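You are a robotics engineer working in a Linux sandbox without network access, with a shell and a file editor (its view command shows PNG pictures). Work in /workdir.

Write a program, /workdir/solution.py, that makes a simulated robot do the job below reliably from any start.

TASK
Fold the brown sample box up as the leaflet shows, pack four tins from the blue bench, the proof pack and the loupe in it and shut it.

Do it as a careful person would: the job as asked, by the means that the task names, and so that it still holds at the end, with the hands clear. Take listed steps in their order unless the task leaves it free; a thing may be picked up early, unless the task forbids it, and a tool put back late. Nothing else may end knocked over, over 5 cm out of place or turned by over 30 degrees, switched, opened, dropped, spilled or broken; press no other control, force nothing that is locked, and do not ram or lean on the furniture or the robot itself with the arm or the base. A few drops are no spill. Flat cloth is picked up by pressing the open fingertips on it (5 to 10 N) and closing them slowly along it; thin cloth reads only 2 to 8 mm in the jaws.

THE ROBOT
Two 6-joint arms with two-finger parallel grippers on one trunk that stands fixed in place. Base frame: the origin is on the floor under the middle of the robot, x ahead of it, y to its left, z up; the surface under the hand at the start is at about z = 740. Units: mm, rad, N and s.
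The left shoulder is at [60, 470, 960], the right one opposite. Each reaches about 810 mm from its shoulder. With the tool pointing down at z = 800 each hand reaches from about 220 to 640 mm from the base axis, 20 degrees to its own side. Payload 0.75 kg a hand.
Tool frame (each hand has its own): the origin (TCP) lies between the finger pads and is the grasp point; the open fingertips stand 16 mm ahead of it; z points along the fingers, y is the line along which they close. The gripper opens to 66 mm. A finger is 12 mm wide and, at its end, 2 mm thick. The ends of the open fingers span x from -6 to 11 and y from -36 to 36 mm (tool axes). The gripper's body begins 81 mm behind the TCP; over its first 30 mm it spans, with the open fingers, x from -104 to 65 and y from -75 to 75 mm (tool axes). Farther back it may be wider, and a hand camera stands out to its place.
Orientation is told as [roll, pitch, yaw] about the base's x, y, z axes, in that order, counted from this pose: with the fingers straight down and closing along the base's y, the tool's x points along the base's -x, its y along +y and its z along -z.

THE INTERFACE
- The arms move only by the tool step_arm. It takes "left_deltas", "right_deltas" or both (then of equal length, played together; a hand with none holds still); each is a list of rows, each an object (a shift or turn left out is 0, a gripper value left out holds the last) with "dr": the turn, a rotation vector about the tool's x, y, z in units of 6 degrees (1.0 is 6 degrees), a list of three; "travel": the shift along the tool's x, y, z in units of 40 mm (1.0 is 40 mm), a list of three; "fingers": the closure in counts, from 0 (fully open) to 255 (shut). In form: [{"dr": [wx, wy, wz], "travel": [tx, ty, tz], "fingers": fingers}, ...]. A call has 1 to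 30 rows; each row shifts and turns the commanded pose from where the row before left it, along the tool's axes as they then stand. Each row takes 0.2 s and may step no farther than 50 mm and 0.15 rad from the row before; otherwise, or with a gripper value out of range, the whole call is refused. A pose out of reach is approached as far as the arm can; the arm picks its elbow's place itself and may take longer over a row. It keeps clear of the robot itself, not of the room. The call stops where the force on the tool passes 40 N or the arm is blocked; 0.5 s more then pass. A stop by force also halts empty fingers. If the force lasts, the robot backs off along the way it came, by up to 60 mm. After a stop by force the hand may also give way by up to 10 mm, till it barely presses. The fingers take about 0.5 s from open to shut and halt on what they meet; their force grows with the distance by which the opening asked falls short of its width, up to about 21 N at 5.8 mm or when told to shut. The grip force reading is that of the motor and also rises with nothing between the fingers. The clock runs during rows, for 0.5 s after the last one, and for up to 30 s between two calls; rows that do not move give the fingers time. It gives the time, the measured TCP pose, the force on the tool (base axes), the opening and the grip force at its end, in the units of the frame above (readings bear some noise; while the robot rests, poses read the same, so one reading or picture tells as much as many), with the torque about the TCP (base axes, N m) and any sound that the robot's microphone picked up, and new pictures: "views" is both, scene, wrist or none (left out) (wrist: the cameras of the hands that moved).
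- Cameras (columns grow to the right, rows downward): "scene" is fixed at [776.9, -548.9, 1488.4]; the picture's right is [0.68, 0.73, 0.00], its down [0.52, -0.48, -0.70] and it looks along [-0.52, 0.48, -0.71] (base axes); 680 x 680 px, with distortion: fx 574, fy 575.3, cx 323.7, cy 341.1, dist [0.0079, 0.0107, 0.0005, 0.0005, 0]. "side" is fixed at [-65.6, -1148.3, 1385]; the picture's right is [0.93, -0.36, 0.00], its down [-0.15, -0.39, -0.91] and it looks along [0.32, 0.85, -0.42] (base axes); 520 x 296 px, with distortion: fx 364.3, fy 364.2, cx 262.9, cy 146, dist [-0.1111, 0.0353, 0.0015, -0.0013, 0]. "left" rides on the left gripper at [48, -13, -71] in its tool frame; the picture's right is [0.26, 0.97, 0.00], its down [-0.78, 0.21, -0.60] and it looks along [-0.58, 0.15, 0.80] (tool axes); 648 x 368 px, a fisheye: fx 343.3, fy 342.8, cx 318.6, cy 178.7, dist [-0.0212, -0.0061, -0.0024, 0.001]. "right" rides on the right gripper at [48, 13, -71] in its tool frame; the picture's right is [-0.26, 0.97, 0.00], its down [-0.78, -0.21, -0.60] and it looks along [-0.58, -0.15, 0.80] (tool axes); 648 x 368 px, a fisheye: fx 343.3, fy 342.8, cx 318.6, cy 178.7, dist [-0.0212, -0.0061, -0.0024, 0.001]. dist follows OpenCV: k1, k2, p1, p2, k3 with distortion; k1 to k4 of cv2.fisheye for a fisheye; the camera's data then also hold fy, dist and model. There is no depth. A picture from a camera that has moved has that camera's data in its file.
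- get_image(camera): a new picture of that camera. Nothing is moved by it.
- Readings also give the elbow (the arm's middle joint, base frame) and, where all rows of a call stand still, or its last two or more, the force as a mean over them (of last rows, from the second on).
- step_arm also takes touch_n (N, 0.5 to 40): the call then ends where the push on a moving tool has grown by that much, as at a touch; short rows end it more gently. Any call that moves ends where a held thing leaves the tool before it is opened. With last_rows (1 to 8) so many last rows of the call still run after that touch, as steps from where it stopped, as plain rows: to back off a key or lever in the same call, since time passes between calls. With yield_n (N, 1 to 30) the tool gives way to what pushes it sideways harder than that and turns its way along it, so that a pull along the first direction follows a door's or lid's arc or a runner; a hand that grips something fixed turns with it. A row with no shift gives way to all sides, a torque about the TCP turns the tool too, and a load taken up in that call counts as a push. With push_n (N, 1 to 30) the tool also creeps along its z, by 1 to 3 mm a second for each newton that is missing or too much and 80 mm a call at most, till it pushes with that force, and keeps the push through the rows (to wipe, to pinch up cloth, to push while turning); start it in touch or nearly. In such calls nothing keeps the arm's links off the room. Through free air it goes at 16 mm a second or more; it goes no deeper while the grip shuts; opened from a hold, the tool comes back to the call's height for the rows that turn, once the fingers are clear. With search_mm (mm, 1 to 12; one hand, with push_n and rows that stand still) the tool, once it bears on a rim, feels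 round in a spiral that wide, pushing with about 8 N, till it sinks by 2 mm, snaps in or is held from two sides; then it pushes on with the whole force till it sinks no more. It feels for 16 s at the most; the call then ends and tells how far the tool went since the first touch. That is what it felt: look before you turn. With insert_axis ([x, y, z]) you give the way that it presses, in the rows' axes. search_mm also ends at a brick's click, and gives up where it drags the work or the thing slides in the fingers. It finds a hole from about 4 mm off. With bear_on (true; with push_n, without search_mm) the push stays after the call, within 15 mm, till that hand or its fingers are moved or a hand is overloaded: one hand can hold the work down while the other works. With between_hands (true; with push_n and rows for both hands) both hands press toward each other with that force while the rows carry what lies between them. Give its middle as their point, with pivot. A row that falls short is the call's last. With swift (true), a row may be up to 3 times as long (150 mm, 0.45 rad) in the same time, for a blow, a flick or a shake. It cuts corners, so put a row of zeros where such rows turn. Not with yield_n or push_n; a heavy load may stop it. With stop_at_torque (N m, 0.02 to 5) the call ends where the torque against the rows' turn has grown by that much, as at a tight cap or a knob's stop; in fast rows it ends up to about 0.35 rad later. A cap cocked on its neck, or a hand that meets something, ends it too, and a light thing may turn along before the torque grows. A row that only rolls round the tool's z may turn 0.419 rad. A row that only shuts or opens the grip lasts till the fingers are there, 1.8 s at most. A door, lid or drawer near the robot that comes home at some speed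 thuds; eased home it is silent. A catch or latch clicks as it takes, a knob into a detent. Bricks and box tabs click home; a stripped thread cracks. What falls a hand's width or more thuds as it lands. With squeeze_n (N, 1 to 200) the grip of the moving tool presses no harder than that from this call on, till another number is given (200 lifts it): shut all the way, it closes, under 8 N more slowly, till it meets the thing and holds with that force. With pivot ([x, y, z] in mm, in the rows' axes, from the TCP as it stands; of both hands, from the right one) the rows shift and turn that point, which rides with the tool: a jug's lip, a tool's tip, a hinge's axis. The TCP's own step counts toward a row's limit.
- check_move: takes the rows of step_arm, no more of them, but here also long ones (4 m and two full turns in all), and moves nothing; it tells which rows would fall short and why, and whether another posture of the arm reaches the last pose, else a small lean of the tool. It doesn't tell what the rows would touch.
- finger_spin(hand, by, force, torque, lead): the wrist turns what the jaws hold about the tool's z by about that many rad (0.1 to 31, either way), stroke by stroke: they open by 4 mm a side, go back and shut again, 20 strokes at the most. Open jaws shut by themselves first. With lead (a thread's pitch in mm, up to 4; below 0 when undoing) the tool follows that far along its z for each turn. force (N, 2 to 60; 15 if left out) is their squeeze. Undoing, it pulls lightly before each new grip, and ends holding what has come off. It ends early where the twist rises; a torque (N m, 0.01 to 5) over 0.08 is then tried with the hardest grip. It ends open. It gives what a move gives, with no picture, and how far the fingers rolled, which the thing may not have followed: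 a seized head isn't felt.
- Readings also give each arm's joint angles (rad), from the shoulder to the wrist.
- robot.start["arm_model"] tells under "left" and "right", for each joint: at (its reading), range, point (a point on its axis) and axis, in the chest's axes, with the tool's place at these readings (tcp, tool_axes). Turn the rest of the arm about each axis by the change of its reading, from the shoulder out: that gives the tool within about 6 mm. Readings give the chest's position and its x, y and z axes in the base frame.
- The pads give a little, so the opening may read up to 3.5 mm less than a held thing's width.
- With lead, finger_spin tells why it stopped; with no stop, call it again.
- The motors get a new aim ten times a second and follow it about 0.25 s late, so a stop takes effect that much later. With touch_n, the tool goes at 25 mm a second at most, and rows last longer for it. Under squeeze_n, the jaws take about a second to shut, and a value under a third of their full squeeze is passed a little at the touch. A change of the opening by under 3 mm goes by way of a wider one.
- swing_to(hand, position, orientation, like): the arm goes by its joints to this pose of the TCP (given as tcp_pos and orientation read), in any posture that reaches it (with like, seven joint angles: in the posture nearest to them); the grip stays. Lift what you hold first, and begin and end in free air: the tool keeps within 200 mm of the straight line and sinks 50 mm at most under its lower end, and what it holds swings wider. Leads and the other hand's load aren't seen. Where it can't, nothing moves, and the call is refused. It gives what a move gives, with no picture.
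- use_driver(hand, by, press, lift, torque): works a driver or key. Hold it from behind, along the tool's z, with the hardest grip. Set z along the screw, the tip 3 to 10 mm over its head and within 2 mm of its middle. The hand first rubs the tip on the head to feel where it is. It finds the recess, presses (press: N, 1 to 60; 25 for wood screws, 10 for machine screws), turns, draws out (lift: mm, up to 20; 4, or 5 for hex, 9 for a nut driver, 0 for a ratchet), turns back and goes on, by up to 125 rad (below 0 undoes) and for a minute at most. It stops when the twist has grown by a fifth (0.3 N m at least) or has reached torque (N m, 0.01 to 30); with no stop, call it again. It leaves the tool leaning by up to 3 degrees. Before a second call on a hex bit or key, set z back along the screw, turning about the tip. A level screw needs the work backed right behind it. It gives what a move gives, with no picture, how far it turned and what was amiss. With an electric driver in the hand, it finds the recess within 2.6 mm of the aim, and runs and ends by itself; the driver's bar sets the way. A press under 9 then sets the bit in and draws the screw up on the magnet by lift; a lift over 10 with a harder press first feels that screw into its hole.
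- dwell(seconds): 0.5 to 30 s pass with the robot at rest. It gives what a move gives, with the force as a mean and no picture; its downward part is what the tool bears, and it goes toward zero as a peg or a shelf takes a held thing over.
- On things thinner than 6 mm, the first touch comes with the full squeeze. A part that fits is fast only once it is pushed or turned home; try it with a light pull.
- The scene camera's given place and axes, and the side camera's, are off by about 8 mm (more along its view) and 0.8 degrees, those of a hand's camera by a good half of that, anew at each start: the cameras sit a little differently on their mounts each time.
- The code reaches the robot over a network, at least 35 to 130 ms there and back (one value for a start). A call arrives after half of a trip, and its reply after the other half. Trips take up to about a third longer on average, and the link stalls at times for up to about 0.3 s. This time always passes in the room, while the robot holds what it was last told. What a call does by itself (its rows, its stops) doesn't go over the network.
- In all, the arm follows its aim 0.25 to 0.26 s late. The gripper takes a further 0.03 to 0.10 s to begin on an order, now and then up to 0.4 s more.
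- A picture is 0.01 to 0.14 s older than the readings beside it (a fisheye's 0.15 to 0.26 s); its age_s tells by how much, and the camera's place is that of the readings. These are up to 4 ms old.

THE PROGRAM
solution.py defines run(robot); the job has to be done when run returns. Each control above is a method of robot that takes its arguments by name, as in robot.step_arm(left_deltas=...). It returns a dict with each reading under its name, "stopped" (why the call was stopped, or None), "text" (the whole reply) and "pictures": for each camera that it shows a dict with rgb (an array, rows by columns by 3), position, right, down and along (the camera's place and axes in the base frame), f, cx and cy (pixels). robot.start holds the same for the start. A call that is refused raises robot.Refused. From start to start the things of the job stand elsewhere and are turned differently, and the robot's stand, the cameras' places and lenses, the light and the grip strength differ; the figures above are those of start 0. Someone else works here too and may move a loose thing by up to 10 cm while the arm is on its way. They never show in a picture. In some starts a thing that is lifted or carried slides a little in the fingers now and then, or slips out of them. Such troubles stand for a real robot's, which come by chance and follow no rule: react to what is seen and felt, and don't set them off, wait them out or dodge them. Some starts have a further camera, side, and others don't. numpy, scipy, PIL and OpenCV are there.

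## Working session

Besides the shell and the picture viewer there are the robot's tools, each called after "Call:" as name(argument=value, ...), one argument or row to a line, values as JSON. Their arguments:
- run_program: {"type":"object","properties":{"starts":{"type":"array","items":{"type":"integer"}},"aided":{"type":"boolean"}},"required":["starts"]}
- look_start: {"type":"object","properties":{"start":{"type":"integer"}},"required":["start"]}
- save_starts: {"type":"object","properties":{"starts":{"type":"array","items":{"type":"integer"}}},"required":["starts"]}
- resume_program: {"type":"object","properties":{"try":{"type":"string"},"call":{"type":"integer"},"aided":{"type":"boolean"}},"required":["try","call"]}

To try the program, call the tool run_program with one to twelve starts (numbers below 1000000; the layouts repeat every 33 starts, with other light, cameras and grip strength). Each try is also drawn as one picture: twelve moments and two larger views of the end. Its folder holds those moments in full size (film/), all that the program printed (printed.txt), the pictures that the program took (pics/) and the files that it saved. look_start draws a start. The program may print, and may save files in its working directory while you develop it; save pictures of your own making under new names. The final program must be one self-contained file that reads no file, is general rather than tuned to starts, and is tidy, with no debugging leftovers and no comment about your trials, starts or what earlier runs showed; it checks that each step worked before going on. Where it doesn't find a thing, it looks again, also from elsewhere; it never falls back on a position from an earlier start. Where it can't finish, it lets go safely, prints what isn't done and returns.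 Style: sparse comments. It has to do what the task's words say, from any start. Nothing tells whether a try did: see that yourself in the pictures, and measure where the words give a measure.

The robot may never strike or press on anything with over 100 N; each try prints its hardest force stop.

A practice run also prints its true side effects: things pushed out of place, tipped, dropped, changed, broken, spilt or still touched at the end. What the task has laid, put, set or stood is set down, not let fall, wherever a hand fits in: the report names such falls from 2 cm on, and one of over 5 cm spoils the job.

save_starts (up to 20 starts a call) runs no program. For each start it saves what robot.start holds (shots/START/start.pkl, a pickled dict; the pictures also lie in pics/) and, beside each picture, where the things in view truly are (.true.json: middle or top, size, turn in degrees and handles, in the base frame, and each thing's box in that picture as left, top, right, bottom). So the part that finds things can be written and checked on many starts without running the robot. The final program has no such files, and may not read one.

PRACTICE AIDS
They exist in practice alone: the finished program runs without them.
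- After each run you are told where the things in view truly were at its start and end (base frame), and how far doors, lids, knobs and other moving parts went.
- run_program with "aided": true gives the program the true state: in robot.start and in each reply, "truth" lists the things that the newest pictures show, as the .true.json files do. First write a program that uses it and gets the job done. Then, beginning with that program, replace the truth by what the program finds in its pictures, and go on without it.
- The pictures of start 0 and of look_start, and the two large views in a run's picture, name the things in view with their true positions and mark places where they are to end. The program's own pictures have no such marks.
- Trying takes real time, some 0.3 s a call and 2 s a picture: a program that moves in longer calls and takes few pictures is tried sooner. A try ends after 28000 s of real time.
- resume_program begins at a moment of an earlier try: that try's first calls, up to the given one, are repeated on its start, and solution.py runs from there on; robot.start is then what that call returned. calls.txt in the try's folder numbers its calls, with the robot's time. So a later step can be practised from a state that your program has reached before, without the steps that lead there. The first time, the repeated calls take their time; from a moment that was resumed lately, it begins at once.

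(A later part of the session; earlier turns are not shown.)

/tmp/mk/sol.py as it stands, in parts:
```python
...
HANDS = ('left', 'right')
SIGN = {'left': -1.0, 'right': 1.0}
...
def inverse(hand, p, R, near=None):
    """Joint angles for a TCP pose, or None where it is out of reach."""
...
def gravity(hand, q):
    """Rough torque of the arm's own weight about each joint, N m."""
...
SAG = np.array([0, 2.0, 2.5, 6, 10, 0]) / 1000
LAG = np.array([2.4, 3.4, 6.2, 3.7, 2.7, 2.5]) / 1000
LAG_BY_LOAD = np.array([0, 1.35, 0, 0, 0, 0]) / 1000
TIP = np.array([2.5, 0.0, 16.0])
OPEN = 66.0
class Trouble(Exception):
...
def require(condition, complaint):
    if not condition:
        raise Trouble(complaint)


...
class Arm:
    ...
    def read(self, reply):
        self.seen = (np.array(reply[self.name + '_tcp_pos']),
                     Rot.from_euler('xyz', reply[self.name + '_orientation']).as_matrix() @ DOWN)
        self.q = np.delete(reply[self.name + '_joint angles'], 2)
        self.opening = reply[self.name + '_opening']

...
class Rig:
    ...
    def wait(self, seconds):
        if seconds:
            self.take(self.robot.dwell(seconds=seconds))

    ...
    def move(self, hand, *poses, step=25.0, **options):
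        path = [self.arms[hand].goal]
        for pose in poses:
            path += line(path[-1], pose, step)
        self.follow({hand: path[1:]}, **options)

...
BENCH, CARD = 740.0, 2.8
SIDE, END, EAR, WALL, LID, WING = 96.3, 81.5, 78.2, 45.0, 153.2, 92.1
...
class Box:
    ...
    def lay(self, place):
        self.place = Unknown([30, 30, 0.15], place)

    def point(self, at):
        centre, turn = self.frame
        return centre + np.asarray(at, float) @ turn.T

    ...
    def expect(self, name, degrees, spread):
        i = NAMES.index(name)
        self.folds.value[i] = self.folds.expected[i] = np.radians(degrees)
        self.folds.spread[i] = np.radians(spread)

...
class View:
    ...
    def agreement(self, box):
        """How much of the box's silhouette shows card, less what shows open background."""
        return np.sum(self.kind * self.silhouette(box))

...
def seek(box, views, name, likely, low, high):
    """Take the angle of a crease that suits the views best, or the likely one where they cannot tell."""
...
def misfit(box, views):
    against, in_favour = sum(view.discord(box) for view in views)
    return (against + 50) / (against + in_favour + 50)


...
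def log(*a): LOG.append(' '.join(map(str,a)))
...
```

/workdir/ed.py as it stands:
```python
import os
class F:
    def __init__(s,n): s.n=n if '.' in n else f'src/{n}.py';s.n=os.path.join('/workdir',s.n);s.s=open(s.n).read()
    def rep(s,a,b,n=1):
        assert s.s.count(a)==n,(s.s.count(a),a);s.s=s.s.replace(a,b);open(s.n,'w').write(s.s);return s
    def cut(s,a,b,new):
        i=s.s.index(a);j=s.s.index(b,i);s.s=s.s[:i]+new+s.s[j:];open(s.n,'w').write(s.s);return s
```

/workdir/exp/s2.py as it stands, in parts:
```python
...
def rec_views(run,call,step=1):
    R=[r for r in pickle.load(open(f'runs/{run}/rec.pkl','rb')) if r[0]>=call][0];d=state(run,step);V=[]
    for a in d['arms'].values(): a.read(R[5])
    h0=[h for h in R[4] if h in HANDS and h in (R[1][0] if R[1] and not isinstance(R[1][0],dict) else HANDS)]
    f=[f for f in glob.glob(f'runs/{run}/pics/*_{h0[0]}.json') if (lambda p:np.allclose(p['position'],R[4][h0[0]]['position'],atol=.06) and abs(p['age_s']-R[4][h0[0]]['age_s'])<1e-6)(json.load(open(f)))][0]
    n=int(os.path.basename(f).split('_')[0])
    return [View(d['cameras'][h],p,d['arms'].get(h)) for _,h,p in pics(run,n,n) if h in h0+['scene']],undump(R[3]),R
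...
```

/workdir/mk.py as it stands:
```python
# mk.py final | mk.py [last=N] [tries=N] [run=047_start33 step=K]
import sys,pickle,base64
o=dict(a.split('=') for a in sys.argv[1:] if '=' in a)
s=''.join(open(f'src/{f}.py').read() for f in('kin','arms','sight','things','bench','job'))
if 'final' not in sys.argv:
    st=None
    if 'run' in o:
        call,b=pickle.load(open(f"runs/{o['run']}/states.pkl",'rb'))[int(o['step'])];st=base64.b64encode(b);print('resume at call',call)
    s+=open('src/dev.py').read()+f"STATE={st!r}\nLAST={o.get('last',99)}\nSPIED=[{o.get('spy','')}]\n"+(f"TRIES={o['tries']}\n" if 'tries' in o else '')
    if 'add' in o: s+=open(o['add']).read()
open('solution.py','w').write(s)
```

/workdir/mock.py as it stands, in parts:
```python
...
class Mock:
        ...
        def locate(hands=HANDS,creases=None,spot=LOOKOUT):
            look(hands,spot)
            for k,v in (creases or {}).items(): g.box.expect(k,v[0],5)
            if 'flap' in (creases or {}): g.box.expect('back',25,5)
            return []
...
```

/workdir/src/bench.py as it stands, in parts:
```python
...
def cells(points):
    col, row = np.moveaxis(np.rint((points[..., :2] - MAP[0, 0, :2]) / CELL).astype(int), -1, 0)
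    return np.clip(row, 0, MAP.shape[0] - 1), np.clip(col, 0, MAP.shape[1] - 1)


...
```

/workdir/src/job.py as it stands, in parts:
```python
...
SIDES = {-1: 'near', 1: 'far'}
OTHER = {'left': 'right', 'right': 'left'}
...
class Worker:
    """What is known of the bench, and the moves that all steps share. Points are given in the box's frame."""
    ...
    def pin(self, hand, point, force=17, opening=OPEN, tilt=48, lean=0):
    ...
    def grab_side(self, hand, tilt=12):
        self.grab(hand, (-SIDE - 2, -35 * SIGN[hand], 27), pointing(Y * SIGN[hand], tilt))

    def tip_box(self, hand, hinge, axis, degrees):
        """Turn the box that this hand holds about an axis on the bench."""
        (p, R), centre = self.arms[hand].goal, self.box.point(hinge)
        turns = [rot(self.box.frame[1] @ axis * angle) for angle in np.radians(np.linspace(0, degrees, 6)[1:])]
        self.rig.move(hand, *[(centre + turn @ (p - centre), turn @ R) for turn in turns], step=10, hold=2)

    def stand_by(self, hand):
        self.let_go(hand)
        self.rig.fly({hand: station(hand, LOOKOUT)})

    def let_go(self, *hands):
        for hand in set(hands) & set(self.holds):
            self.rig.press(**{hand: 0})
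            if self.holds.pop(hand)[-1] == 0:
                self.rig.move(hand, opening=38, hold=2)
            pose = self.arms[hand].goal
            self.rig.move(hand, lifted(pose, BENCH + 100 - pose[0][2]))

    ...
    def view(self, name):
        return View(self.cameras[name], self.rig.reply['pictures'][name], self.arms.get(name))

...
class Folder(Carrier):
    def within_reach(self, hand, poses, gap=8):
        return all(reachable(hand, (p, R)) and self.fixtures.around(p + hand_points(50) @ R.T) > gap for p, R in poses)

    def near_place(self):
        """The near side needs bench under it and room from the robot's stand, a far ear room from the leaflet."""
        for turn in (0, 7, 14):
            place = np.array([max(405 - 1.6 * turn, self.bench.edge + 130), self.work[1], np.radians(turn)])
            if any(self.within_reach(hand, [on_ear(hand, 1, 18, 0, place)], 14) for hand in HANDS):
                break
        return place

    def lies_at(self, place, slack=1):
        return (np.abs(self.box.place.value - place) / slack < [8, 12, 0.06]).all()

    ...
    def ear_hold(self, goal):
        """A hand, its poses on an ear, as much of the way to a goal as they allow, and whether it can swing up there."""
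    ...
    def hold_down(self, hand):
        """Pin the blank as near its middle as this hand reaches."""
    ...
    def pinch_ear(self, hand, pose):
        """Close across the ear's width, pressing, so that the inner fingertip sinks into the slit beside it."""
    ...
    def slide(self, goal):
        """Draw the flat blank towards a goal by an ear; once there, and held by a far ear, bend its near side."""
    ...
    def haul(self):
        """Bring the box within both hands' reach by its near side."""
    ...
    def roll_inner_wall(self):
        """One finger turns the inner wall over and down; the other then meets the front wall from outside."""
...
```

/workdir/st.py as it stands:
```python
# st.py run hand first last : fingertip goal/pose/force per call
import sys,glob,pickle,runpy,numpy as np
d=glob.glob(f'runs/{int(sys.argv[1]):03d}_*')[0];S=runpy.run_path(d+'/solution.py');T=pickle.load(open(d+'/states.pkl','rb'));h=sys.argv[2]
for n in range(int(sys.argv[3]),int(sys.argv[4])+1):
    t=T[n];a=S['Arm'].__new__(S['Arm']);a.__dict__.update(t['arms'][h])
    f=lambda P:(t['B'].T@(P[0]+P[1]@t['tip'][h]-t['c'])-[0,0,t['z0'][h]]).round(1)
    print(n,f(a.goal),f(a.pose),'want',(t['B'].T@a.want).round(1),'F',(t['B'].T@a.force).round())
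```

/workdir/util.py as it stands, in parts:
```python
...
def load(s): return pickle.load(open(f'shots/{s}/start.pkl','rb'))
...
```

View /workdir/view/a.png

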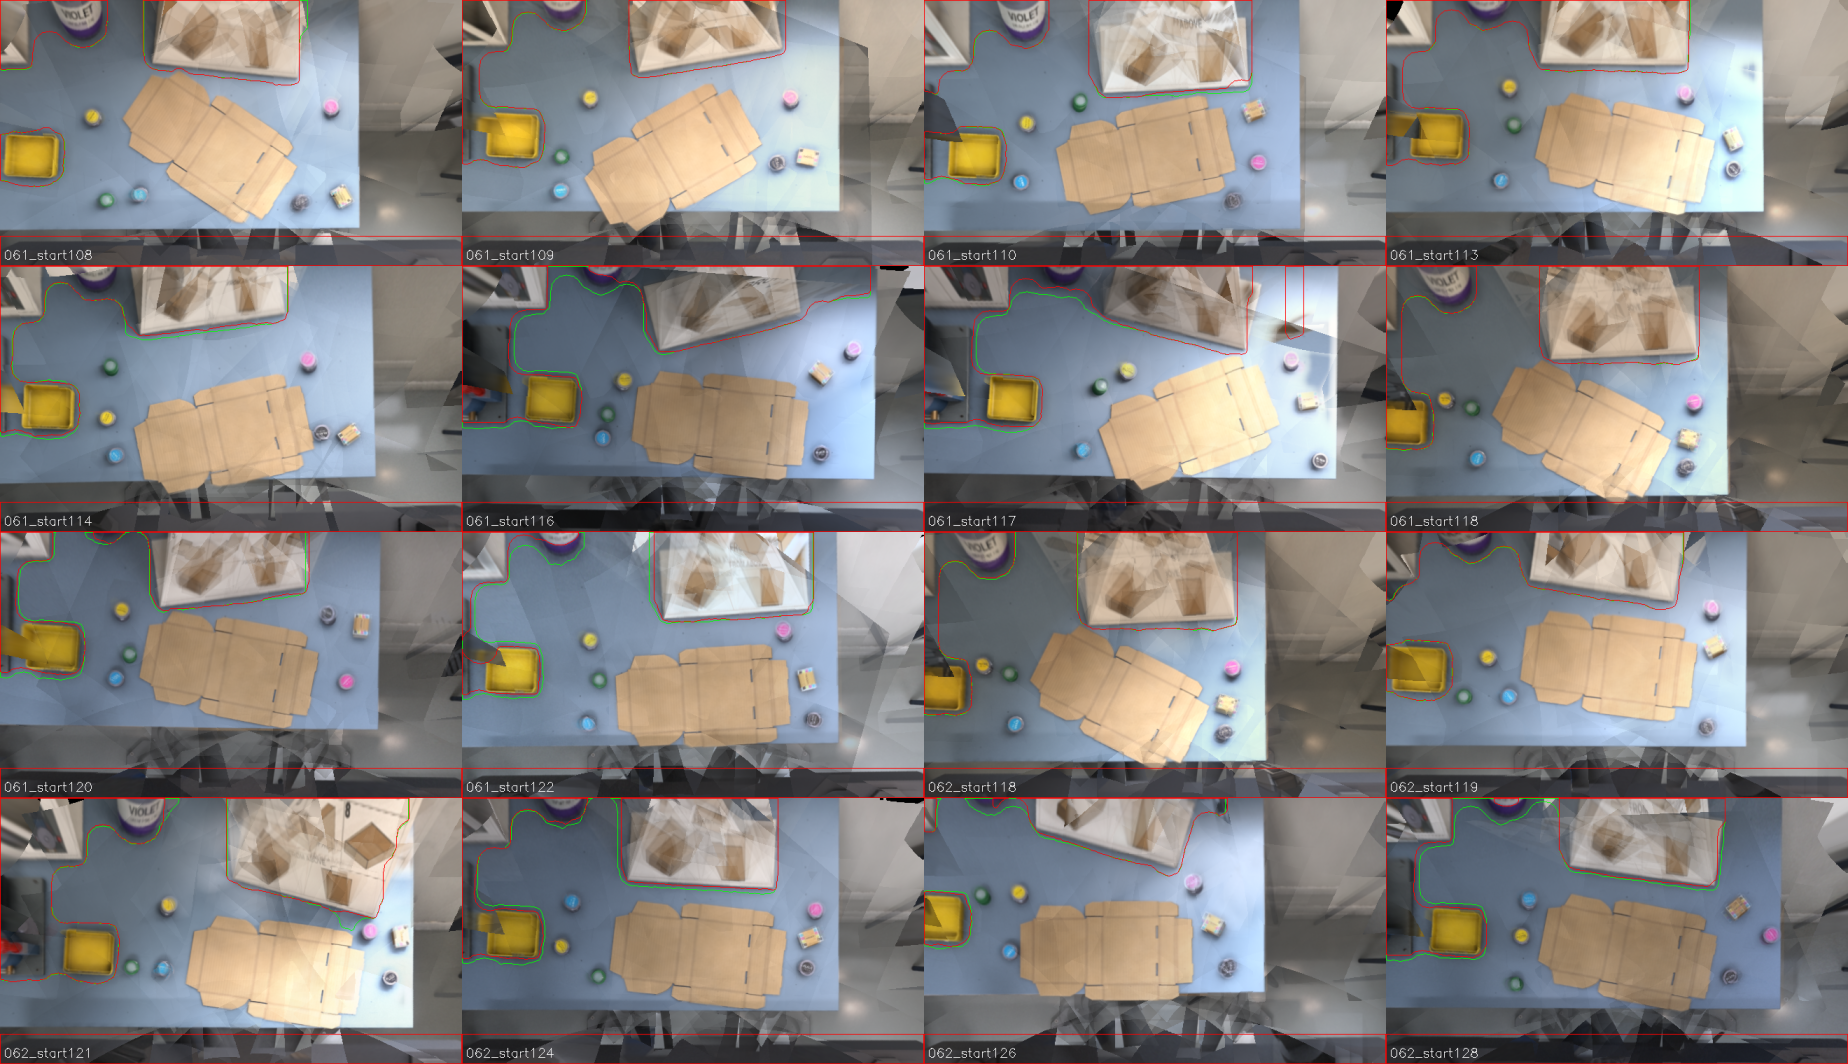

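```bash
cd /workdir && python3 - <<'E'
from ed import F
s=F('sight')
s.cut("def seek(","def misfit(",'''def seek(box, views, creases):
    """Take the angles of the creases that suit the views best, or the likely ones where they cannot tell."""
    def suit(angles):
        for name, angle in zip(creases, angles):
            box.expect(name, angle, 6)
        return sum(view.agreement(box) for view in views) - 1.5 * sum(abs(a - b[0]) for a, b in zip(angles, choices))

    choices = [np.r_[likely, np.arange(low, high + 1, 8)] for likely, low, high in creases.values()]
    best = max(itertools.product(*[np.r_[angles[0], angles[1::2]] for angles in choices]), key=suit)
    for i, angles in enumerate(choices):
        best = max([(*best[:i], angle, *best[i + 1:]) for angle in angles], key=suit)
    suit(best)


''')
j=F('job')
j.rep("""            for name, angles in [*(creases or {}).items()] * (1 + anywhere):
                seek(box, views, name, *angles)
""","""            seek(box, views, creases or {})
""")
j.cut("        for end in sorted(ends, key","        raise Trouble('no ear of",'''        for gap, end in itertools.product((8, 0), sorted(ends, key=lambda end: np.abs(end - goal) @ [1, 2, 100])):
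            way = np.linspace(start, end, 7)
            for swings, hand, s, tilt in sorted(holds, key=lambda hold: not hold[0]):
                pose = partial(on_ear, hand, s, tilt, self.box[SIDES[s] + ' side'])
                borne = self.bench.inland[cells(self.box.point([s * SIDE, -98 * SIGN[hand], 0]))] > 8
                if borne and self.within_reach(hand, [pose(start, 60), *map(pose, way)], gap):
                    return hand, pose, way, swings and np.allclose(end, goal)
''')
j.cut("    def slide(self, goal):","    def haul(self):",'''    def slide(self, goal, bent):
        """Draw the blank towards a goal by an ear, and bend its near side there; tells whether that is bent by now."""
        hand, pose, way, swings = self.ear_hold(goal)
        self.let_go(hand)
        self.pinch_ear(hand, partial(pose, way[0]))
        self.stand_by(OTHER[hand])
        self.rig.move(hand, *[pose(place, 5, -3) for place in way], step=8, hold=1)
        self.box.lay(way[-1])
        if swings and not bent and self.arms[hand].opening > 33:
            bent = self.bend_side(-1, hand)
        self.rig.move(hand, pose(way[-1], 1), step=2)
        # The fingertip may be wedged in the slit, and would take the blank along.
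        self.hold_down(OTHER[hand])
        self.rig.move(hand, opening=48, hold=2)
        self.rig.move(hand, pose(way[-1], 60), step=5)
        self.locate(HANDS, {'near side': BENT if bent else (0, 0, 48)})
        return bent

    def bend_side(self, s, hand):
        """Hold a side flat while this hand swings the rest of the box up about their crease; tells if its grip held."""
        hinge, opening = ([s * SIDE, 0, CARD / 2], s * Y), self.arms[hand].opening
        self.pin(OTHER[hand], (s * 114, 55 * SIGN[hand], CARD), opening=10, tilt=25, lean=10 * s)
        self.tip_box(hand, *hinge, 50)
        self.rig.wait(2)
        held = self.arms[hand].opening > opening / 2
        self.tip_box(hand, *hinge, -25)
        self.let_go(OTHER[hand])
        self.tip_box(hand, *hinge, -25)
        return held

''')
j.cut("        if s > 0:\n            self.haul()\n            if self.box[name] <= 14:","        crease, R = np.array",'''        bent = self.box[name] > 32
        for _ in range(4):
            if s < 0 and not (bent and self.lies_at(self.near_place(), 2)):
                bent = self.slide(self.near_place(), bent)
        if s > 0:
            self.haul()
            if not bent:
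                self.let_go('left')
                self.grab_side('right', 32)
                require(self.bend_side(s, 'right'), 'the box slipped from the jaws')
                self.locate(HANDS, {name: BENT})
                self.haul()
        else:
            require(bent, 'its crease is not bent')
''')
j.rep("first, tip = self.box[name], TIP + X * 6 - s * Y * OPEN / 2","first, tip = max(self.box[name], BENT[1]), TIP + X * 6 - s * Y * OPEN / 2")
j.rep("TRIES = 5\n","BENT = (24, 20, 44)\nTRIES = 5\n")
E
cat mock.py; grep -h "bend_side:4\|bend_side:5\|bend_side:3>tip" runs/06[12]*/log.txt | cut -c1-150 | head -50
```

```text
# kinematic dry run of the dev build: python3 mock.py start...   (perception replaced by truth)
import sys,pickle,numpy as np,util,traceback,time
from scipy.spatial.transform import Rotation as Rot
from scipy.spatial.distance import cdist
S={'__name__':'sol'};exec(compile(open(__import__('os').environ.get('SOL','solution.py')).read(),'solution.py','exec'),S);globals().update({k:v for k,v in S.items() if k[0]!='_'})
src=open('exp/off.py').read();exec(src[src.index('REF='):src.index('def draw')])
class Mock:
    class Refused(Exception):pass
    def __init__(s,n):
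        s.n=n;s.start=util.load(n);s.r=dict(s.start);s.aim={h:Arm(h,s.start).aim for h in HANDS};s.stat={};s.trail=[]
    def attach(s,g,G):
        s.g=g;T=util.truth(s.n);s.room=None
        def look(hands,spot,scene=True):
            for h in hands: g.let_go(h)
            g.rig.fly({h:station(h,spot) for h in hands},opening=66,hold=2);return []
        g.look=look;G['require']=lambda c,t:require(c or t=='the wall does not stand',t)
        def survey():
            look(HANDS,OVER_THINGS[1])
            for h in HANDS:
                for sp in OVER_BLANK+OVER_THINGS[:1]: look([h],sp)
            look(HANDS,LOOKOUT)
            g.box=Box(boxpose(T)+JIT*np.random.RandomState(s.n+int(JIT*100)).uniform(-1,1,3)*[1,1,.004]);g.things=[Thing(t['name'],t['centre'][:2],np.radians(t['yaw'])) for t in T if t['name'] in WANTED]
            d=pickle.load(open('shots/benches.pkl','rb'))[s.n];g.bench=Bench.__new__(Bench);vars(g.bench).update(d);g.fixtures=Room(g.bench,None,[])
            s.packed=[];g.work=np.array([WORK_X,np.clip(g.box.point([0,70,0])[1]-70,*WORK_Y),0.])+OFF
        g.survey=survey
        def locate(hands=HANDS,creases=None,spot=LOOKOUT):
            look(hands,spot)
            for k,v in (creases or {}).items(): g.box.expect(k,v[0],5)
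            if 'flap' in (creases or {}): g.box.expect('back',25,5)
            return []
        g.locate=locate
        g.view=lambda h:None;G['find_things']=lambda V,b,**k:list(s.packed) if k else [t for t in g.things]
        s.packed=[];bring=g.bring
        def bring2(t,R,route,end):
            bring(t,R,route,end);xy=(end[0]+end[1]@GRIP)[:2]
            if g.inside(xy): s.packed.append(Thing(t.kind,xy,np.arctan2(end[1][1,1],end[1][0,1])+np.pi/2))
            s.trail.append('%s%s>%s n%d h%d t%.0f'%(t.kind[0],f0(t.xy),f0(xy-g.work[:2]*g.inside(xy)),len(route),max(r[1] for r in route),np.degrees(np.arccos(-R[2,2]))))
        g.bring=bring2;eh=g.ear_hold
        def eh2(*a):
            r=eh(*a);s.trail.append(str(r[1].args[:3])+f0(r[2][-1]*[1,1,57.3]));return r
        g.ear_hold=eh2
    def note(s,k,v):
        step=[l for l in LOG if l.startswith('STEP')][-1].split()[1];d=s.stat.setdefault(k,{});d[step]=min(d.get(step,1e9),v)
        if v<dict(reach=12,q5=12,lim=6,stand=15,hands=22)[k]: log('  LOW',k,'%.0f'%v,getattr(s,'who','') if k=='hands' else '')
    def step_arm(s,**k):
        r=dict(s.r);r['stopped']=None;n=max(len(k.get(h+'_deltas',[])) for h in HANDS);r['time_s']+=n*.2+.6
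        for i in range(n):
            P={}
            for h in HANDS:
                if h+'_deltas' in k:
                    row=k[h+'_deltas'][i];p,R=s.aim[h];t=np.array(row['travel'])*40;d=np.array(row['dr'])*np.radians(6)
                    assert np.linalg.norm(t)<=50 and np.linalg.norm(d)<=.15
                    s.aim[h]=(p+R@t,R@rot(d))
                    if 'fingers' in row:
                        w=66*(1-row['fingers']/255);f=sys._getframe()
                        while f and w<1:
                            if f.f_code.co_name=='pinch_ear': w=38
                            if f.f_code.co_name=='roll_inner_wall': w=8;r['heard']='click click'
                            if f.f_code.co_name=='clamp': w=f.f_locals['thinnest']+1
                            f=f.f_back
                        r[h+'_opening']=w
                    q=inverse(h,*s.aim[h],near=np.delete(r[h+'_joint angles'],2))
                    s.note('reach',605.9-np.linalg.norm(s.aim[h][0]-s.aim[h][1][:,2]*PALM-shoulder(h)));s.note('q5',np.degrees(q[4]));s.note('lim',np.degrees(np.minimum(q-Q_LOW,Q_HIGH-q).min()))
                    q=q+SAG*gravity(h,q);p,R=chain(h,q)[:2]
                    r[h+'_tcp_pos']=p;r[h+'_orientation']=Rot.from_matrix(R@DOWN).as_euler('xyz');r[h+'_joint angles']=np.insert(q,2,0)
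                pts=np.r_[hand_points(r[h+'_opening']),[(x,y,z) for x in(-30,30) for y in(-30,30) for z in(-140,-170,-200,-230)]]
                P[h]=W=s.aim[h][0]+pts@s.aim[h][1].T
                s.note('stand',np.maximum(W[:,0]-180,np.maximum(W[:,2]-833,773-W[:,2])).min())
            D=cdist(*P.values());i,j=np.unravel_index(D.argmin(),D.shape);s.who=f0(pts[i])+f0(pts[j])+f0(P['left'][i]-P['right'][j]);s.note('hands',D.min())
        s.r=r;return r
    def swing_to(s,**k): return s.r
    def dwell(s,seconds): s.r=dict(s.r);s.r['time_s']+=seconds;return s.r
JIT=float(([a[4:] for a in sys.argv if a.startswith('jit=')]+[0])[0])
OFF=np.array([float(x) for x in ([a[4:] for a in sys.argv if a.startswith('off=')]+['0,0,0'])[0].split(',')])
for n in [int(a) for a in sys.argv[1:] if a.isdigit()]:
    LOG.clear();m=Mock(n);t=time.time();print('##',n,end=' ');S['run'](m)
    print('  ','; '.join(m.trail),'%.0fs'%(time.time()-t))
    print('  ',' | '.join(k+' '+' '.join('%s:%.0f'%kv for kv in m.stat[k].items() if kv[1]<lim) for k,lim in dict(reach=20,q5=20,lim=10,stand=20,hands=30).items()))
    open('/tmp/mock.log','w').write('\n'.join(LOG))
83 183s bend_side:4>tip_box:4 R(38,-92,169) e(2.5,1.3,-2.2) F(10,12,-8) w38.2
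84 185s slide:10>bend_side:5
145 307s bend_side:4>tip_box:4 R(-9,-35,167) e(-1.4,-0.9,-3.8) F(-18,-13,-1) w1.8
146 309s raise_side:9>bend_side:5
68 160s bend_side:4>tip_box:4 L(38,92,169) e(-0.2,-3.2,2.2) F(8,-11,-4) w38.1 R!F(-2,-7,30)
69 163s slide:10>bend_side:5 R!F(-2,-6,29)
131 287s bend_side:4>tip_box:4 R(-9,-35,167) e(-1.2,2.3,-1.8) F(-17,-11,0) w1.8
132 289s raise_side:9>bend_side:5
81 176s bend_side:4>tip_box:4 L(38,92,169) e(1.2,-1.9,2.9) F(9,-12,-5) w38.1 R!F(-4,-8,29)
82 179s slide:10>bend_side:5
144 297s bend_side:4>tip_box:4 R(-9,-35,167) e(-4.1,0.4,-2.9) F(-15,-9,-1) w1.8
145 300s raise_side:9>bend_side:5
79 178s bend_side:4>tip_box:4 R(38,-92,169) e(3.0,-2.9,-2.9) F(10,11,-8) w38.2
80 181s slide:10>bend_side:5
140 300s bend_side:4>tip_box:4 R(-9,-35,167) e(-3.1,0.6,-2.5) F(-16,-10,0) w1.8
141 303s raise_side:9>bend_side:5
63 150s bend_side:4>tip_box:4 L(38,92,169) e(-0.4,-5.0,5.2) F(8,-14,-5) w38.1
64 153s slide:10>bend_side:5
125 272s bend_side:4>tip_box:4 R(-9,-35,167) e(-5.0,-0.8,-2.0) F(-18,-15,3) w1.9
126 275s raise_side:9>bend_side:5
97 203s bend_side:4>tip_box:4 R(38,-92,169) e(1.9,-2.5,-3.3) F(10,11,-8) w38.4
98 206s slide:10>bend_side:5
157 324s bend_side:4>tip_box:4 R(-9,-35,167) e(-1.8,-1.5,-4.0) F(-18,-13,1) w1.9
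158 327s raise_side:9>bend_side:5
131 253s bend_side:4>tip_box:4 L(37,92,170) e(0.0,-2.3,1.9) F(8,-11,-6) w38.3
132 256s slide:10>bend_side:5
192 373s bend_side:4>tip_box:4 R(-9,-35,167) e(-3.1,-0.6,-3.0) F(-16,-13,1) w2.0
193 376s raise_side:9>bend_side:5
67 156s bend_side:4>tip_box:4 L!F(-2,7,30) R(38,-92,169) e(3.6,0.1,1.2) F(9,10,-5) w38.2
68 158s slide:10>bend_side:5
131 276s bend_side:4>tip_box:4 R(-9,-35,167) e(-3.9,-1.8,-2.4) F(-14,-12,2) w1.8
132 278s raise_side:9>bend_side:5
96 211s bend_side:4>tip_box:4 R(38,-92,169) e(2.6,1.0,0.3) F(7,9,-7) w38.4
97 214s slide:10>bend_side:5
161 339s bend_side:4>tip_box:4 R(-9,-35,167) e(0.6,0.2,-1.2) F(-15,-11,-1) w1.9
162 341s raise_side:9>bend_side:5
80 217s bend_side:4>tip_box:4 L(38,92,169) e(-0.0,-3.7,3.6) F(9,-11,-5) w38.1
81 220s slide:10>bend_side:5
144 356s bend_side:4>tip_box:4 R(-9,-35,167) e(-1.5,0.4,-1.2) F(-14,-10,-1) w1.8
145 358s raise_side:9>bend_side:5
66 151s bend_side:4>tip_box:4 R(38,-92,169) e(3.5,0.3,0.6) F(8,9,-7) w38.4
67 154s slide:10>bend_side:5
129 290s bend_side:4>tip_box:4 R(-9,-35,167) e(-68.2,-0.3,-77.4) F(7,8,-4) w0.0 STOP stopped in row 11 (right hand): the held thing left the tool; the
130 290s bend_side:4>tip_box:4
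131 292s bend_side:4>tip_box:4
132 295s bend_side:4>tip_box:4
133 298s raise_side:9>bend_side:5
171 370s bend_side:4>tip_box:4 R(-9,-35,167) e(-2.5,1.2,-4.9) F(-15,-9,-1) w1.9
172 373s raise_side:9>bend_side:5
66 140s bend_side:4>tip_box:4 R(38,-92,169) e(4.0,-3.6,-4.0) F(8,10,-8) w38.2
```

```bash
cd /workdir && python3 - <<'E'
from ed import F
j=F('job')
j.cut("        for _ in range(4):\n            if s < 0","        crease, R = np.array",'''        if s > 0:
            self.haul()
            if not bent:
                self.let_go('left')
                self.grab_side('right', 32)
                require(self.bend_side(s, 'right'), 'the box slipped from the jaws')
                self.locate(HANDS, {name: BENT})
                self.haul()
        else:
            for _ in range(4):
                if not (bent and self.lies_at(self.near_place(), 2)):
                    bent = self.slide(self.near_place(), bent)
            require(bent, 'its crease is not bent')
''')
j.rep("(-SIDE - 2, -35 * SIGN[hand], 27)","(-SIDE - 1.5, -35 * SIGN[hand], 20)")
E
grep -rn "benches.pkl" --include=*.py --include=*.sh . | grep -v "^./mock" | head; cat all.sh; python3 - <<'E'
import pickle
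d=pickle.load(open('/workdir/shots/benches.pkl','rb'));print(d.keys(),d[0].keys())
E
ls runs | grep -E "^04[67]" | tr '\n' ' '; cat exp/t1.py
```

```text
./exp/benches.py:2:BE=pickle.load(open('shots/benches.pkl','rb'));got=set()
./exp/benches.py:13:pickle.dump(BE,open('shots/benches.pkl','wb'))
# sh all.sh [mock options]: dry run of all layouts
python3 mock.py $(seq 0 16) $@ > /tmp/m1 2>&1 & python3 mock.py $(seq 17 32) $@ > /tmp/m2 2>&1; wait
cat /tmp/m1 /tmp/m2 | sed 's/[tpl]([^;]*; //g' | tr '\n' ' ' | sed 's/##/\n/g; s/  */ /g' | cut -c1-200
dict_keys([0, 1, 2, 3, 4, 5, 6, 7, 8, 9, 10, 11, 12, 13, 14, 15, 16, 17, 18, 19, 20, 21, 22, 23, 24, 25, 26, 27, 28, 29, 30, 31, 32]) dict_keys(['edge', 'inland', 'plain', 'height'])
046_start33 046_start34 046_start35 046_start36 046_start37 046_start38 046_start39 046_start40 046_start41 046_start42 046_start43 047_start44 047_start45 047_start46 047_start49 047_start53 047_start57 import time
runs=sorted(os.path.basename(r) for r in glob.glob('runs/*') if os.path.basename(r)[:3] in('046','047','050','051','055'))
def one(r):
    V,cams=first_views(r);t=time.time()
    try: box=calibrate(V)
    except Trouble as e: return r+' '+str(e)
    S=[v for v in V if not v.hand]
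    return '%s n%d mis %.3f worst %.2f %s %.0fs %s'%(r[:3]+r[9:],len(V),misfit(box,V),max(misfit(box,[v]) for v in V if sum(v.discord(box))>1500),(box.place.value*[1,1,57.3]).round(),time.time()-t,len(S)>1 and has_moved(S[0],S[1],box))
for r in runs[int(sys.argv[1])::2]: print(one(r),flush=True)
```

```bash
cd /workdir && python3 mk.py && (time sh all.sh jit=25) 2>&1 | grep -v "END OK"; nproc; free -m
```

```text
real	3m44.051s
user	6m53.839s
sys	0m16.979s
2
               total        used        free      shared  buff/cache   available
Mem:            3984         363        3261          13         589        3621
Swap:              0           0           0
```

```bash
cd /workdir && cat exp/s2.py - > exp/t2.py <<'E'
import time
TN={'back wall':'back','lid':'lid','lid flap':'flap','inner wall':'inner','front wall':'front','wall top':'top','left lid wing':'near wing','right lid wing':'far wing','left side':'near side','right side':'far side','left back ear':'near back ear','right back ear':'far back ear','left front ear':'near front ear','right front ear':'far front ear'}
def redo(run,call):
    V,box,R=rec_views(run,call)
    w=Worker.__new__(Worker);old=copy.deepcopy(box);w.box=box;w.look=lambda *a,**k:V
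    t=time.time();w.locate(*R[1],**R[2]);t=time.time()-t
    T={TN.get(t['name'][17:]):t.get('now') for t in R[5].get('truth') or []}
    return old,box,T,t,misfit(box,V),R
for run in sys.argv[1:]:
    for R in pickle.load(open(f'runs/{run}/rec.pkl','rb')):
        cr=R[1][1] if len(R[1])>1 else None
        if not cr or len(cr)<2: continue
        try: old,box,T,t,m,_=redo(run,R[0])
        except Exception as e: print(run,R[0],repr(e)[:80]);continue
        if max(abs(old[n]-box[n]) for n in cr)>6 or max(abs(T.get(n,box[n])-box[n]) for n in cr)>12:
            print(run,R[0],' '.join('%s old %.0f new %.0f true %.0f;'%(n,old[n],box[n],T.get(n,np.nan)) for n in cr),'%.1fs mis %.3f'%(t,m))
E
(python3 - $(ls runs | grep -E "^061") < exp/t2.py > /tmp/o1 2>&1 &  python3 - 062_start118 062_start119 062_start124 062_start126 062_start128 < exp/t2.py > /tmp/o2 2>&1; wait); cat /tmp/o1 /tmp/o2
```

```text
061_start108 354 back old 26 new 27 true nan; flap old 96 new 40 true 75; 1.2s mis 0.004
061_start109 241 front old 38 new 38 true 38; top old 48 new 39 true nan; inner old -1 new -1 true nan; 5.8s mis 0.088
061_start109 322 back old 25 new 31 true nan; flap old 74 new 11 true 75; 1.2s mis 0.102
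061_start110 300 front old 88 new 88 true nan; top old 90 new 90 true 70; inner old 90 new 90 true 106; 2.6s mis 0.007
061_start110 308 front old 93 new 93 true 89; top old 90 new 90 true 70; inner old 90 new 90 true 105; 4.5s mis 0.004
061_start110 375 back old 25 new 31 true nan; flap old 68 new 10 true 75; 1.1s mis 0.062
061_start110 541 lid old 90 new 96 true 92; back old 91 new 90 true 90; 0.4s mis 0.005
061_start113 304 back old 42 new 42 true nan; far wing old 79 new 96 true nan; 1.8s mis 0.041
061_start113 332 back old 25 new 32 true nan; flap old 96 new -1 true 74; 1.2s mis 0.108
061_start114 319 back old 27 new 26 true nan; flap old 96 new 36 true 74; 1.3s mis 0.004
061_start114 475 lid old 98 new 90 true nan; back old 90 new 91 true 90; 0.6s mis 0.004
061_start116 324 back old 40 new 39 true nan; far wing old 79 new 71 true nan; 1.6s mis 0.014
061_start116 350 back old 26 new 28 true nan; flap old 96 new 30 true 73; 1.6s mis 0.009
061_start117 321 front old 91 new 91 true nan; top old 97 new 90 true 90; inner old 91 new 90 true 89; 2.6s mis 0.005
061_start117 378 back old 27 new 28 true nan; flap old 96 new 38 true 74; 1.2s mis 0.005
061_start120 241 front old 35 new 35 true 35; top old 46 new 53 true nan; inner old 6 new -2 true nan; 6.8s mis 0.059
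061_start120 287 front old 92 new 92 true nan; top old 89 new 89 true 70; inner old 90 new 90 true 106; 2.6s mis 0.012
061_start120 295 front old 91 new 91 true 89; top old 89 new 89 true 70; inner old 90 new 90 true 105; 3.7s mis 0.010
061_start120 365 back old 26 new 28 true nan; flap old 96 new 25 true 74; 1.8s mis 0.062
061_start122 344 back old 25 new 31 true nan; flap old 65 new 3 true 75; 1.2s mis 0.057
061_start122 503 lid old 90 new 96 true nan; back old 91 new 91 true 90; 0.4s mis 0.005
062_start118 338 back old 28 new 28 true nan; flap old 34 new 33 true 75; 1.5s mis 0.050
062_start118 513 lid old 96 new 89 true nan; back old 90 new 91 true 90; 0.4s mis 0.005
062_start119 306 front old 88 new 48 true 48; top old 48 new 79 true 44; inner old -0 new 16 true 53; 3.9s mis 0.016
062_start119 336 front old 18 new 17 true nan; top old 92 new 92 true nan; inner old 6 new 6 true 51; 4.2s mis 0.007
062_start119 365 front old 10 new 10 true 9; top old 97 new 97 true 96; inner old 48 new 48 true 88; 4.5s mis 0.009
062_start119 386 front old 10 new 10 true 9; top old 98 new 98 true 96; inner old 48 new 48 true 89; 4.5s mis 0.009
062_start124 316 back old 22 new 22 true nan; flap old 37 new 37 true 78; 0.6s mis 0.021
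062_start124 324 back old 15 new 15 true nan; flap old 54 new 54 true 78; 1.0s mis 0.004
062_start124 503 lid old 96 new 90 true 93; back old 90 new 90 true 90; 0.4s mis 0.004
062_start128 185 far side old 85 new 72 true 84; far front ear old 0 new 5 true nan; far back ear old -0 new 0 true -1; 1.3s mis 0.012
062_start128 267 front old 36 new 34 true nan; top old 49 new 49 true nan; inner old 8 new 0 true nan; 5.6s mis 0.124
062_start128 309 front old 91 new 97 true nan; top old 90 new 90 true 91; inner old 90 new 90 true 88; 2.9s mis 0.014
062_start128 338 back old 42 new 42 true nan; far wing old 81 new 88 true nan; 0.7s mis 0.011
062_start128 366 back old 26 new 30 true nan; flap old 76 new 13 true 74; 1.6s mis 0.067
062_start128 524 lid old 90 new 96 true nan; back old 91 new 90 true 90; 0.6s mis 0.008
```

```bash
cd /workdir && grep -A2 "^306 " runs/062_start119/log.txt | cut -c1-200; for r in 061_start109 061_start113 062_start118 062_start124 062_start128; do sed -n '/^STEP 13/,/^STEP 14/p' runs/$r/log.txt | grep "LOC\|TRU"; sed -n '/^STEP 20/,$p' runs/$r/log.txt | grep "LOC\|TRU" | head -2; done | sed -E 's/ (fbe|ffe|nbe|nfe|fs|ns|top|inner|front)=[0-9]+//g'
```

```text
306 705s locate:2>look:2
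  LOC (363.9,4.4,-0.1) fbe=88 ffe=64 front=88 fs=84 nbe=87 nfe=68 ns=83 top=48 mis 0.022 [209, 196, 299]
  TRU box 369 7 742 y0 t0 front=48 inner=53 top=44
  LOC (372.3,9.9,-0.4) back=25 flap=74 fw=78 nw=80 mis 0.020 [322, 272]
  TRU box 371 10 741 y0 t0 flap=75
  LOC (372.7,9.4,-0.4) back=25 flap=73 fw=79 nw=79 mis 0.028 [266, 199]
  TRU box 371 10 741 y0 t0 back=26 flap=75 fw=78 nw=79
  LOC (372.2,9.6,-0.4) back=25 flap=72 fw=78 nw=80 mis 0.015 [309, 279, 192]
  TRU box 371 10 741 y0 t0 back=26 flap=75 fw=78 nw=79
  LOC (369.2,-14.4,-1.1) back=25 flap=96 fw=75 nw=76 mis 0.028 [321, 325]
  TRU box 369 -10 741 y-1 t0 flap=74
  LOC (368.6,-12.5,-1.3) back=26 flap=94 fw=79 nw=79 mis 0.061 [137, 318]
  TRU box 369 -10 741 y-1 t0 flap=74 fw=79 nw=79
  LOC (368.4,-12.2,-1.2) back=26 flap=93 fw=77 nw=77 mis 0.031 [263, 153, 313]
  TRU box 369 -10 741 y-1 t0 flap=74 fw=79 nw=79
  LOC (366.5,5.8,0.2) back=28 flap=34 fw=80 nw=83 mis 0.049 [240, 293]
  TRU box 366 4 741 y0 t0 flap=75
  LOC (366.0,5.2,-0.1) back=27 flap=77 fw=79 nw=80 mis 0.003 [290, 237, 411]
  TRU box 366 4 741 y0 t0 back=27 flap=75 fw=78 nw=79
  LOC (366.2,4.8,-0.2) back=27 flap=76 fw=79 nw=79 mis 0.006 [235, 408]
  TRU box 366 4 741 y0 t0 back=27 flap=75 fw=78 nw=79
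  LOC (371.1,7.7,-0.1) back=28 flap=77 fw=79 nw=80 mis 0.004 [297, 228, 408]
  TRU box 371 7 741 y0 t0 back=27 flap=75 fw=78 nw=79
  LOC (365.7,-15.9,-1.0) back=22 flap=37 fw=81 nw=80 mis 0.021 [243, 223]
  TRU box 366 -16 746 y-1 t3 flap=78
  LOC (362.2,-21.6,-1.4) back=15 flap=54 fw=78 nw=80 mis 0.004 [295, 244, 308]
  TRU box 363 -21 741 y-1 t0 flap=78 fw=78 nw=79
  LOC (361.7,-24.5,-1.4) back=13 flap=57 fw=79 nw=79 mis 0.008 [294, 220]
  TRU box 363 -24 742 y-1 t0
  LOC (360.2,-29.7,-1.4) back=12 flap=85 fw=79 nw=80 mis 0.004 [237, 240, 316]
  TRU box 361 -29 741 y-1 t0 flap=77 fw=78 nw=79
  LOC (360.4,-29.9,-1.4) back=12 flap=86 fw=79 nw=80 mis 0.005 [240, 316]
  TRU box 361 -29 741 y-1 t0 flap=77 fw=78 nw=79
  LOC (368.1,-9.5,-0.2) back=12 flap=86 fw=78 nw=79 mis 0.004 [326, 241, 300]
  TRU box 369 -9 741 y0 t0 flap=77 fw=78 nw=79
  LOC (373.6,-11.8,-1.4) back=13 flap=86 fw=79 nw=80 mis 0.004 [285, 291, 300]
  TRU box 375 -12 741 y-1 t0 flap=77 fw=78 nw=79
  LOC (364.7,-10.0,0.1) back=26 flap=76 fw=79 nw=79 mis 0.006 [317, 134]
  TRU box 359 -7 741 y0 t0 flap=74
  LOC (363.9,-9.5,-0.2) back=25 flap=76 fw=79 nw=79 mis 0.012 [204, 198]
  TRU box 359 -7 741 y0 t0 back=26 flap=74 fw=78 nw=80
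  LOC (363.9,-9.6,-0.0) back=26 flap=77 fw=78 nw=79 mis 0.005 [310, 213, 206]
  TRU box 359 -7 741 y0 t0 back=26 flap=74 fw=78 nw=80
```

```bash
cd /workdir && cat exp/s2.py - > /tmp/a.py <<'E'
for run,call,cands in (('062_start119',306,[(88,48,0),(48,79,16),(48,44,53)]),('062_start128',185,[(85,-4,-4),(85,0,0),(72,8,0),(72,0,0),(80,0,0)])):
    V,box,R=rec_views(run,call);cr=R[1][1];print(cr)
    for c in cands:
        for n,a in zip(cr,c): box.expect(n,a,6)
        print(c,sum(v.agreement(box) for v in V),misfit(box,V))
E
python3 - < /tmp/a.py
```

```text
{'front': (np.float64(35.044587329664225), 0, 96), 'top': (np.float64(47.69153903229327), 0, 96), 'inner': (np.float64(-0.7073664678387881), 0, 96)}
(88, 48, 0) 82478.0 0.022209276924197188
(48, 79, 16) 82690.0 0.016282619757214508
(48, 44, 53) 82583.0 0.01578719723183391
{'far side': (85, 0, 100), 'far front ear': (-4, -40, 8), 'far back ear': (-4, -40, 8)}
(85, -4, -4) 54027.0 0.010992162110495125
(85, 0, 0) 54148.0 0.010463968410661401
(72, 8, 0) 54117.0 0.011896431070678797
(72, 0, 0) 54054.0 0.01375556655121227
(80, 0, 0) 54116.0 0.010488818523649317
```

```bash
cd /workdir && python3 - <<'E'
from ed import F
s=F('sight')
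s.cut("    choices = [np.r_[likely","def misfit(",'''    def refined(best):
        for i, angles in enumerate(choices):
            best = max([(*best[:i], angle, *best[i + 1:]) for angle in angles], key=suit)
        return best

    choices = [np.r_[likely, np.arange(low, high + 1, 8)] for likely, low, high in creases.values()]
    coarse = list(itertools.product(*[angles[::2] for angles in choices]))
    suit(max(refined(coarse[0]), refined(max(coarse, key=suit)), key=suit))


''')
j=F('job')
j.rep("(rest, rest - 16, 96) if held","(rest, rest - 16, rest + 8) if held")
j.rep("""        if self.box['front'] <= 80:
            self.roll_inner_wall()""","""        if self.box['front'] <= 80 or self.box['top'] + self.box['inner'] < 150:
            self.roll_inner_wall()""")
E
cat exp/s2.py - > /tmp/a.py <<'E'
for run in ['062_start118','062_start119','062_start124','062_start126','062_start128']:
    J=pickle.load(open(f'runs/{run}/jrec.pkl','rb'))
    L=open(f'runs/{run}/log.txt').read().split('\n');free={int(l.split()[0]) for l in L if l[:1].isdigit() and ('look:2' in l or 'stand_by' in l)}
    for k,h in enumerate(HANDS):
        rows=[];prev=None
        for c,t,st,A in J:
            q,aim,lead,push,trim,qg,seen,F=A[k]
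            moved=prev is not None and np.abs(qg-prev).max()>.02;prev=qg
            if c in free and moved and not st:
                qa=inverse(h,*aim,near=q);rows.append((q-qa,gravity(h,q),lead))
        d,G,ld=map(np.array,zip(*rows));o=[]
        for j in range(6):
            base=LAG[j]+LAG_BY_LOAD[j]*np.abs(G[:,j])
            r=d[:,j]-SAG[j]*G[:,j]+ld[:,j]*base
            M=np.c_[np.ones(len(r)),-ld[:,j]*base];x=np.linalg.lstsq(M,r,rcond=None)[0]
            o.append('%5.1f x%.1f s%.1f'%(x[0]*1e3,1+x[1],(r-M@x).std()*1e3))
        print(run[-3:],h[0],len(d),' | '.join(o))
E
python3 - < /tmp/a.py
```

```text
118 l 30   1.1 x0.9 s2.0 |   2.8 x0.9 s3.6 |   0.1 x1.1 s3.3 |   0.4 x0.7 s3.7 |   1.3 x0.8 s3.4 |  -1.1 x2.0 s3.9
118 r 32   0.6 x0.9 s2.7 |   4.7 x0.9 s3.0 |  -3.6 x1.3 s3.7 |  -1.9 x0.8 s3.1 |   4.4 x1.0 s3.5 |   0.2 x1.3 s4.0
119 l 20  -0.4 x0.6 s4.4 |   4.8 x1.1 s4.5 |   0.6 x1.6 s7.5 |  -1.3 x1.1 s3.0 |   3.0 x1.5 s4.1 |  -0.3 x1.2 s5.5
119 r 23   0.5 x1.2 s3.1 |   4.2 x1.0 s4.6 |  -5.5 x0.9 s6.1 |   2.2 x0.8 s3.8 |   2.0 x1.6 s4.6 |  -0.3 x1.5 s4.2
124 l 28   0.3 x0.9 s1.9 |   3.6 x0.8 s3.2 |  -2.0 x1.0 s3.6 |  -0.7 x0.7 s3.5 |   0.9 x0.3 s3.2 |   1.0 x1.4 s4.6
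124 r 26   1.3 x0.7 s1.7 |   1.6 x0.9 s3.6 |   1.4 x1.0 s3.8 |  -2.1 x0.9 s2.3 |  -1.3 x0.6 s4.0 |   0.9 x1.4 s3.6
126 l 31   0.8 x1.1 s2.4 |   4.2 x0.9 s2.6 |   0.1 x1.5 s3.9 |  -0.7 x0.7 s3.1 |   1.0 x1.1 s2.6 |  -0.0 x1.5 s4.1
126 r 71   0.4 x0.2 s1.7 |   4.5 x0.8 s2.6 |  -3.7 x0.8 s3.7 |   1.6 x0.7 s3.5 |   3.0 x1.9 s3.8 |   1.3 x2.1 s3.8
128 l 28   1.0 x0.6 s2.5 |   4.7 x0.9 s3.5 |  -2.0 x1.1 s4.4 |  -2.1 x0.9 s3.5 |   2.3 x0.5 s3.6 |   0.9 x1.5 s4.3
128 r 27   1.7 x1.2 s2.8 |   4.4 x0.9 s3.6 |  -1.4 x1.1 s5.2 |  -1.8 x0.8 s3.1 |   3.5 x1.0 s4.3 |   2.1 x0.9 s5.0
```

```bash
cd /workdir && python3 mk.py && python3 mock.py 3 22 && du -sh runs && df -h . | tail -1
```

```text
## 3 END OK 1009 s
   t(353,257)>(316,344) n7 h12 t0; l(435,276)>(532,296) n7 h12 t0; ('right', 1, 13)(405,-10,0); p(475,-388)>(0,-25) n23 h54 t0; t(328,-355)>(-56,-21) n20 h54 t0; t(575,-290)>(56,-21) n19 h54 t0; l(532,296)>(0,31) n21 h54 t0; t(316,344)>(-48,31) n35 h54 t0; t(481,353)>(48,31) n26 h54 t0 10s
   reach 17:13 18:15 19:14 | q5 2:11 3:18 11:18 | lim 2:8 3:6 17:8 18:8 19:8 | stand 2:17 3:16 8:15 | hands 4:15 9:28 20:8
## 22 END OK 1035 s
   t(537,209)>(572,208) n3 h12 t0; t(368,218)>(300,344) n9 h12 t0; l(372,307)>(524,304) n11 h12 t0; ('right', 1, 13)(405,-10,0); p(461,-458)>(0,-25) n28 h54 t0; t(472,-370)>(56,-25) n21 h54 t12; t(344,-429)>(-56,-21) n25 h54 t0; t(572,208)>(0,31) n16 h54 t0; l(524,304)>(48,31) n22 h54 t0; t(300,344)>(-56,35) n36 h54 t0 10s
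   reach 17:16 18:13 19:15 | q5 2:11 3:18 11:18 | lim 1:9 2:6 3:6 17:8 18:8 19:8 | stand 2:17 3:16 8:15 | hands 4:15 9:28 20:8
2.9G	runs
/dev/vda        252G  4.7G   77G   6% /
```

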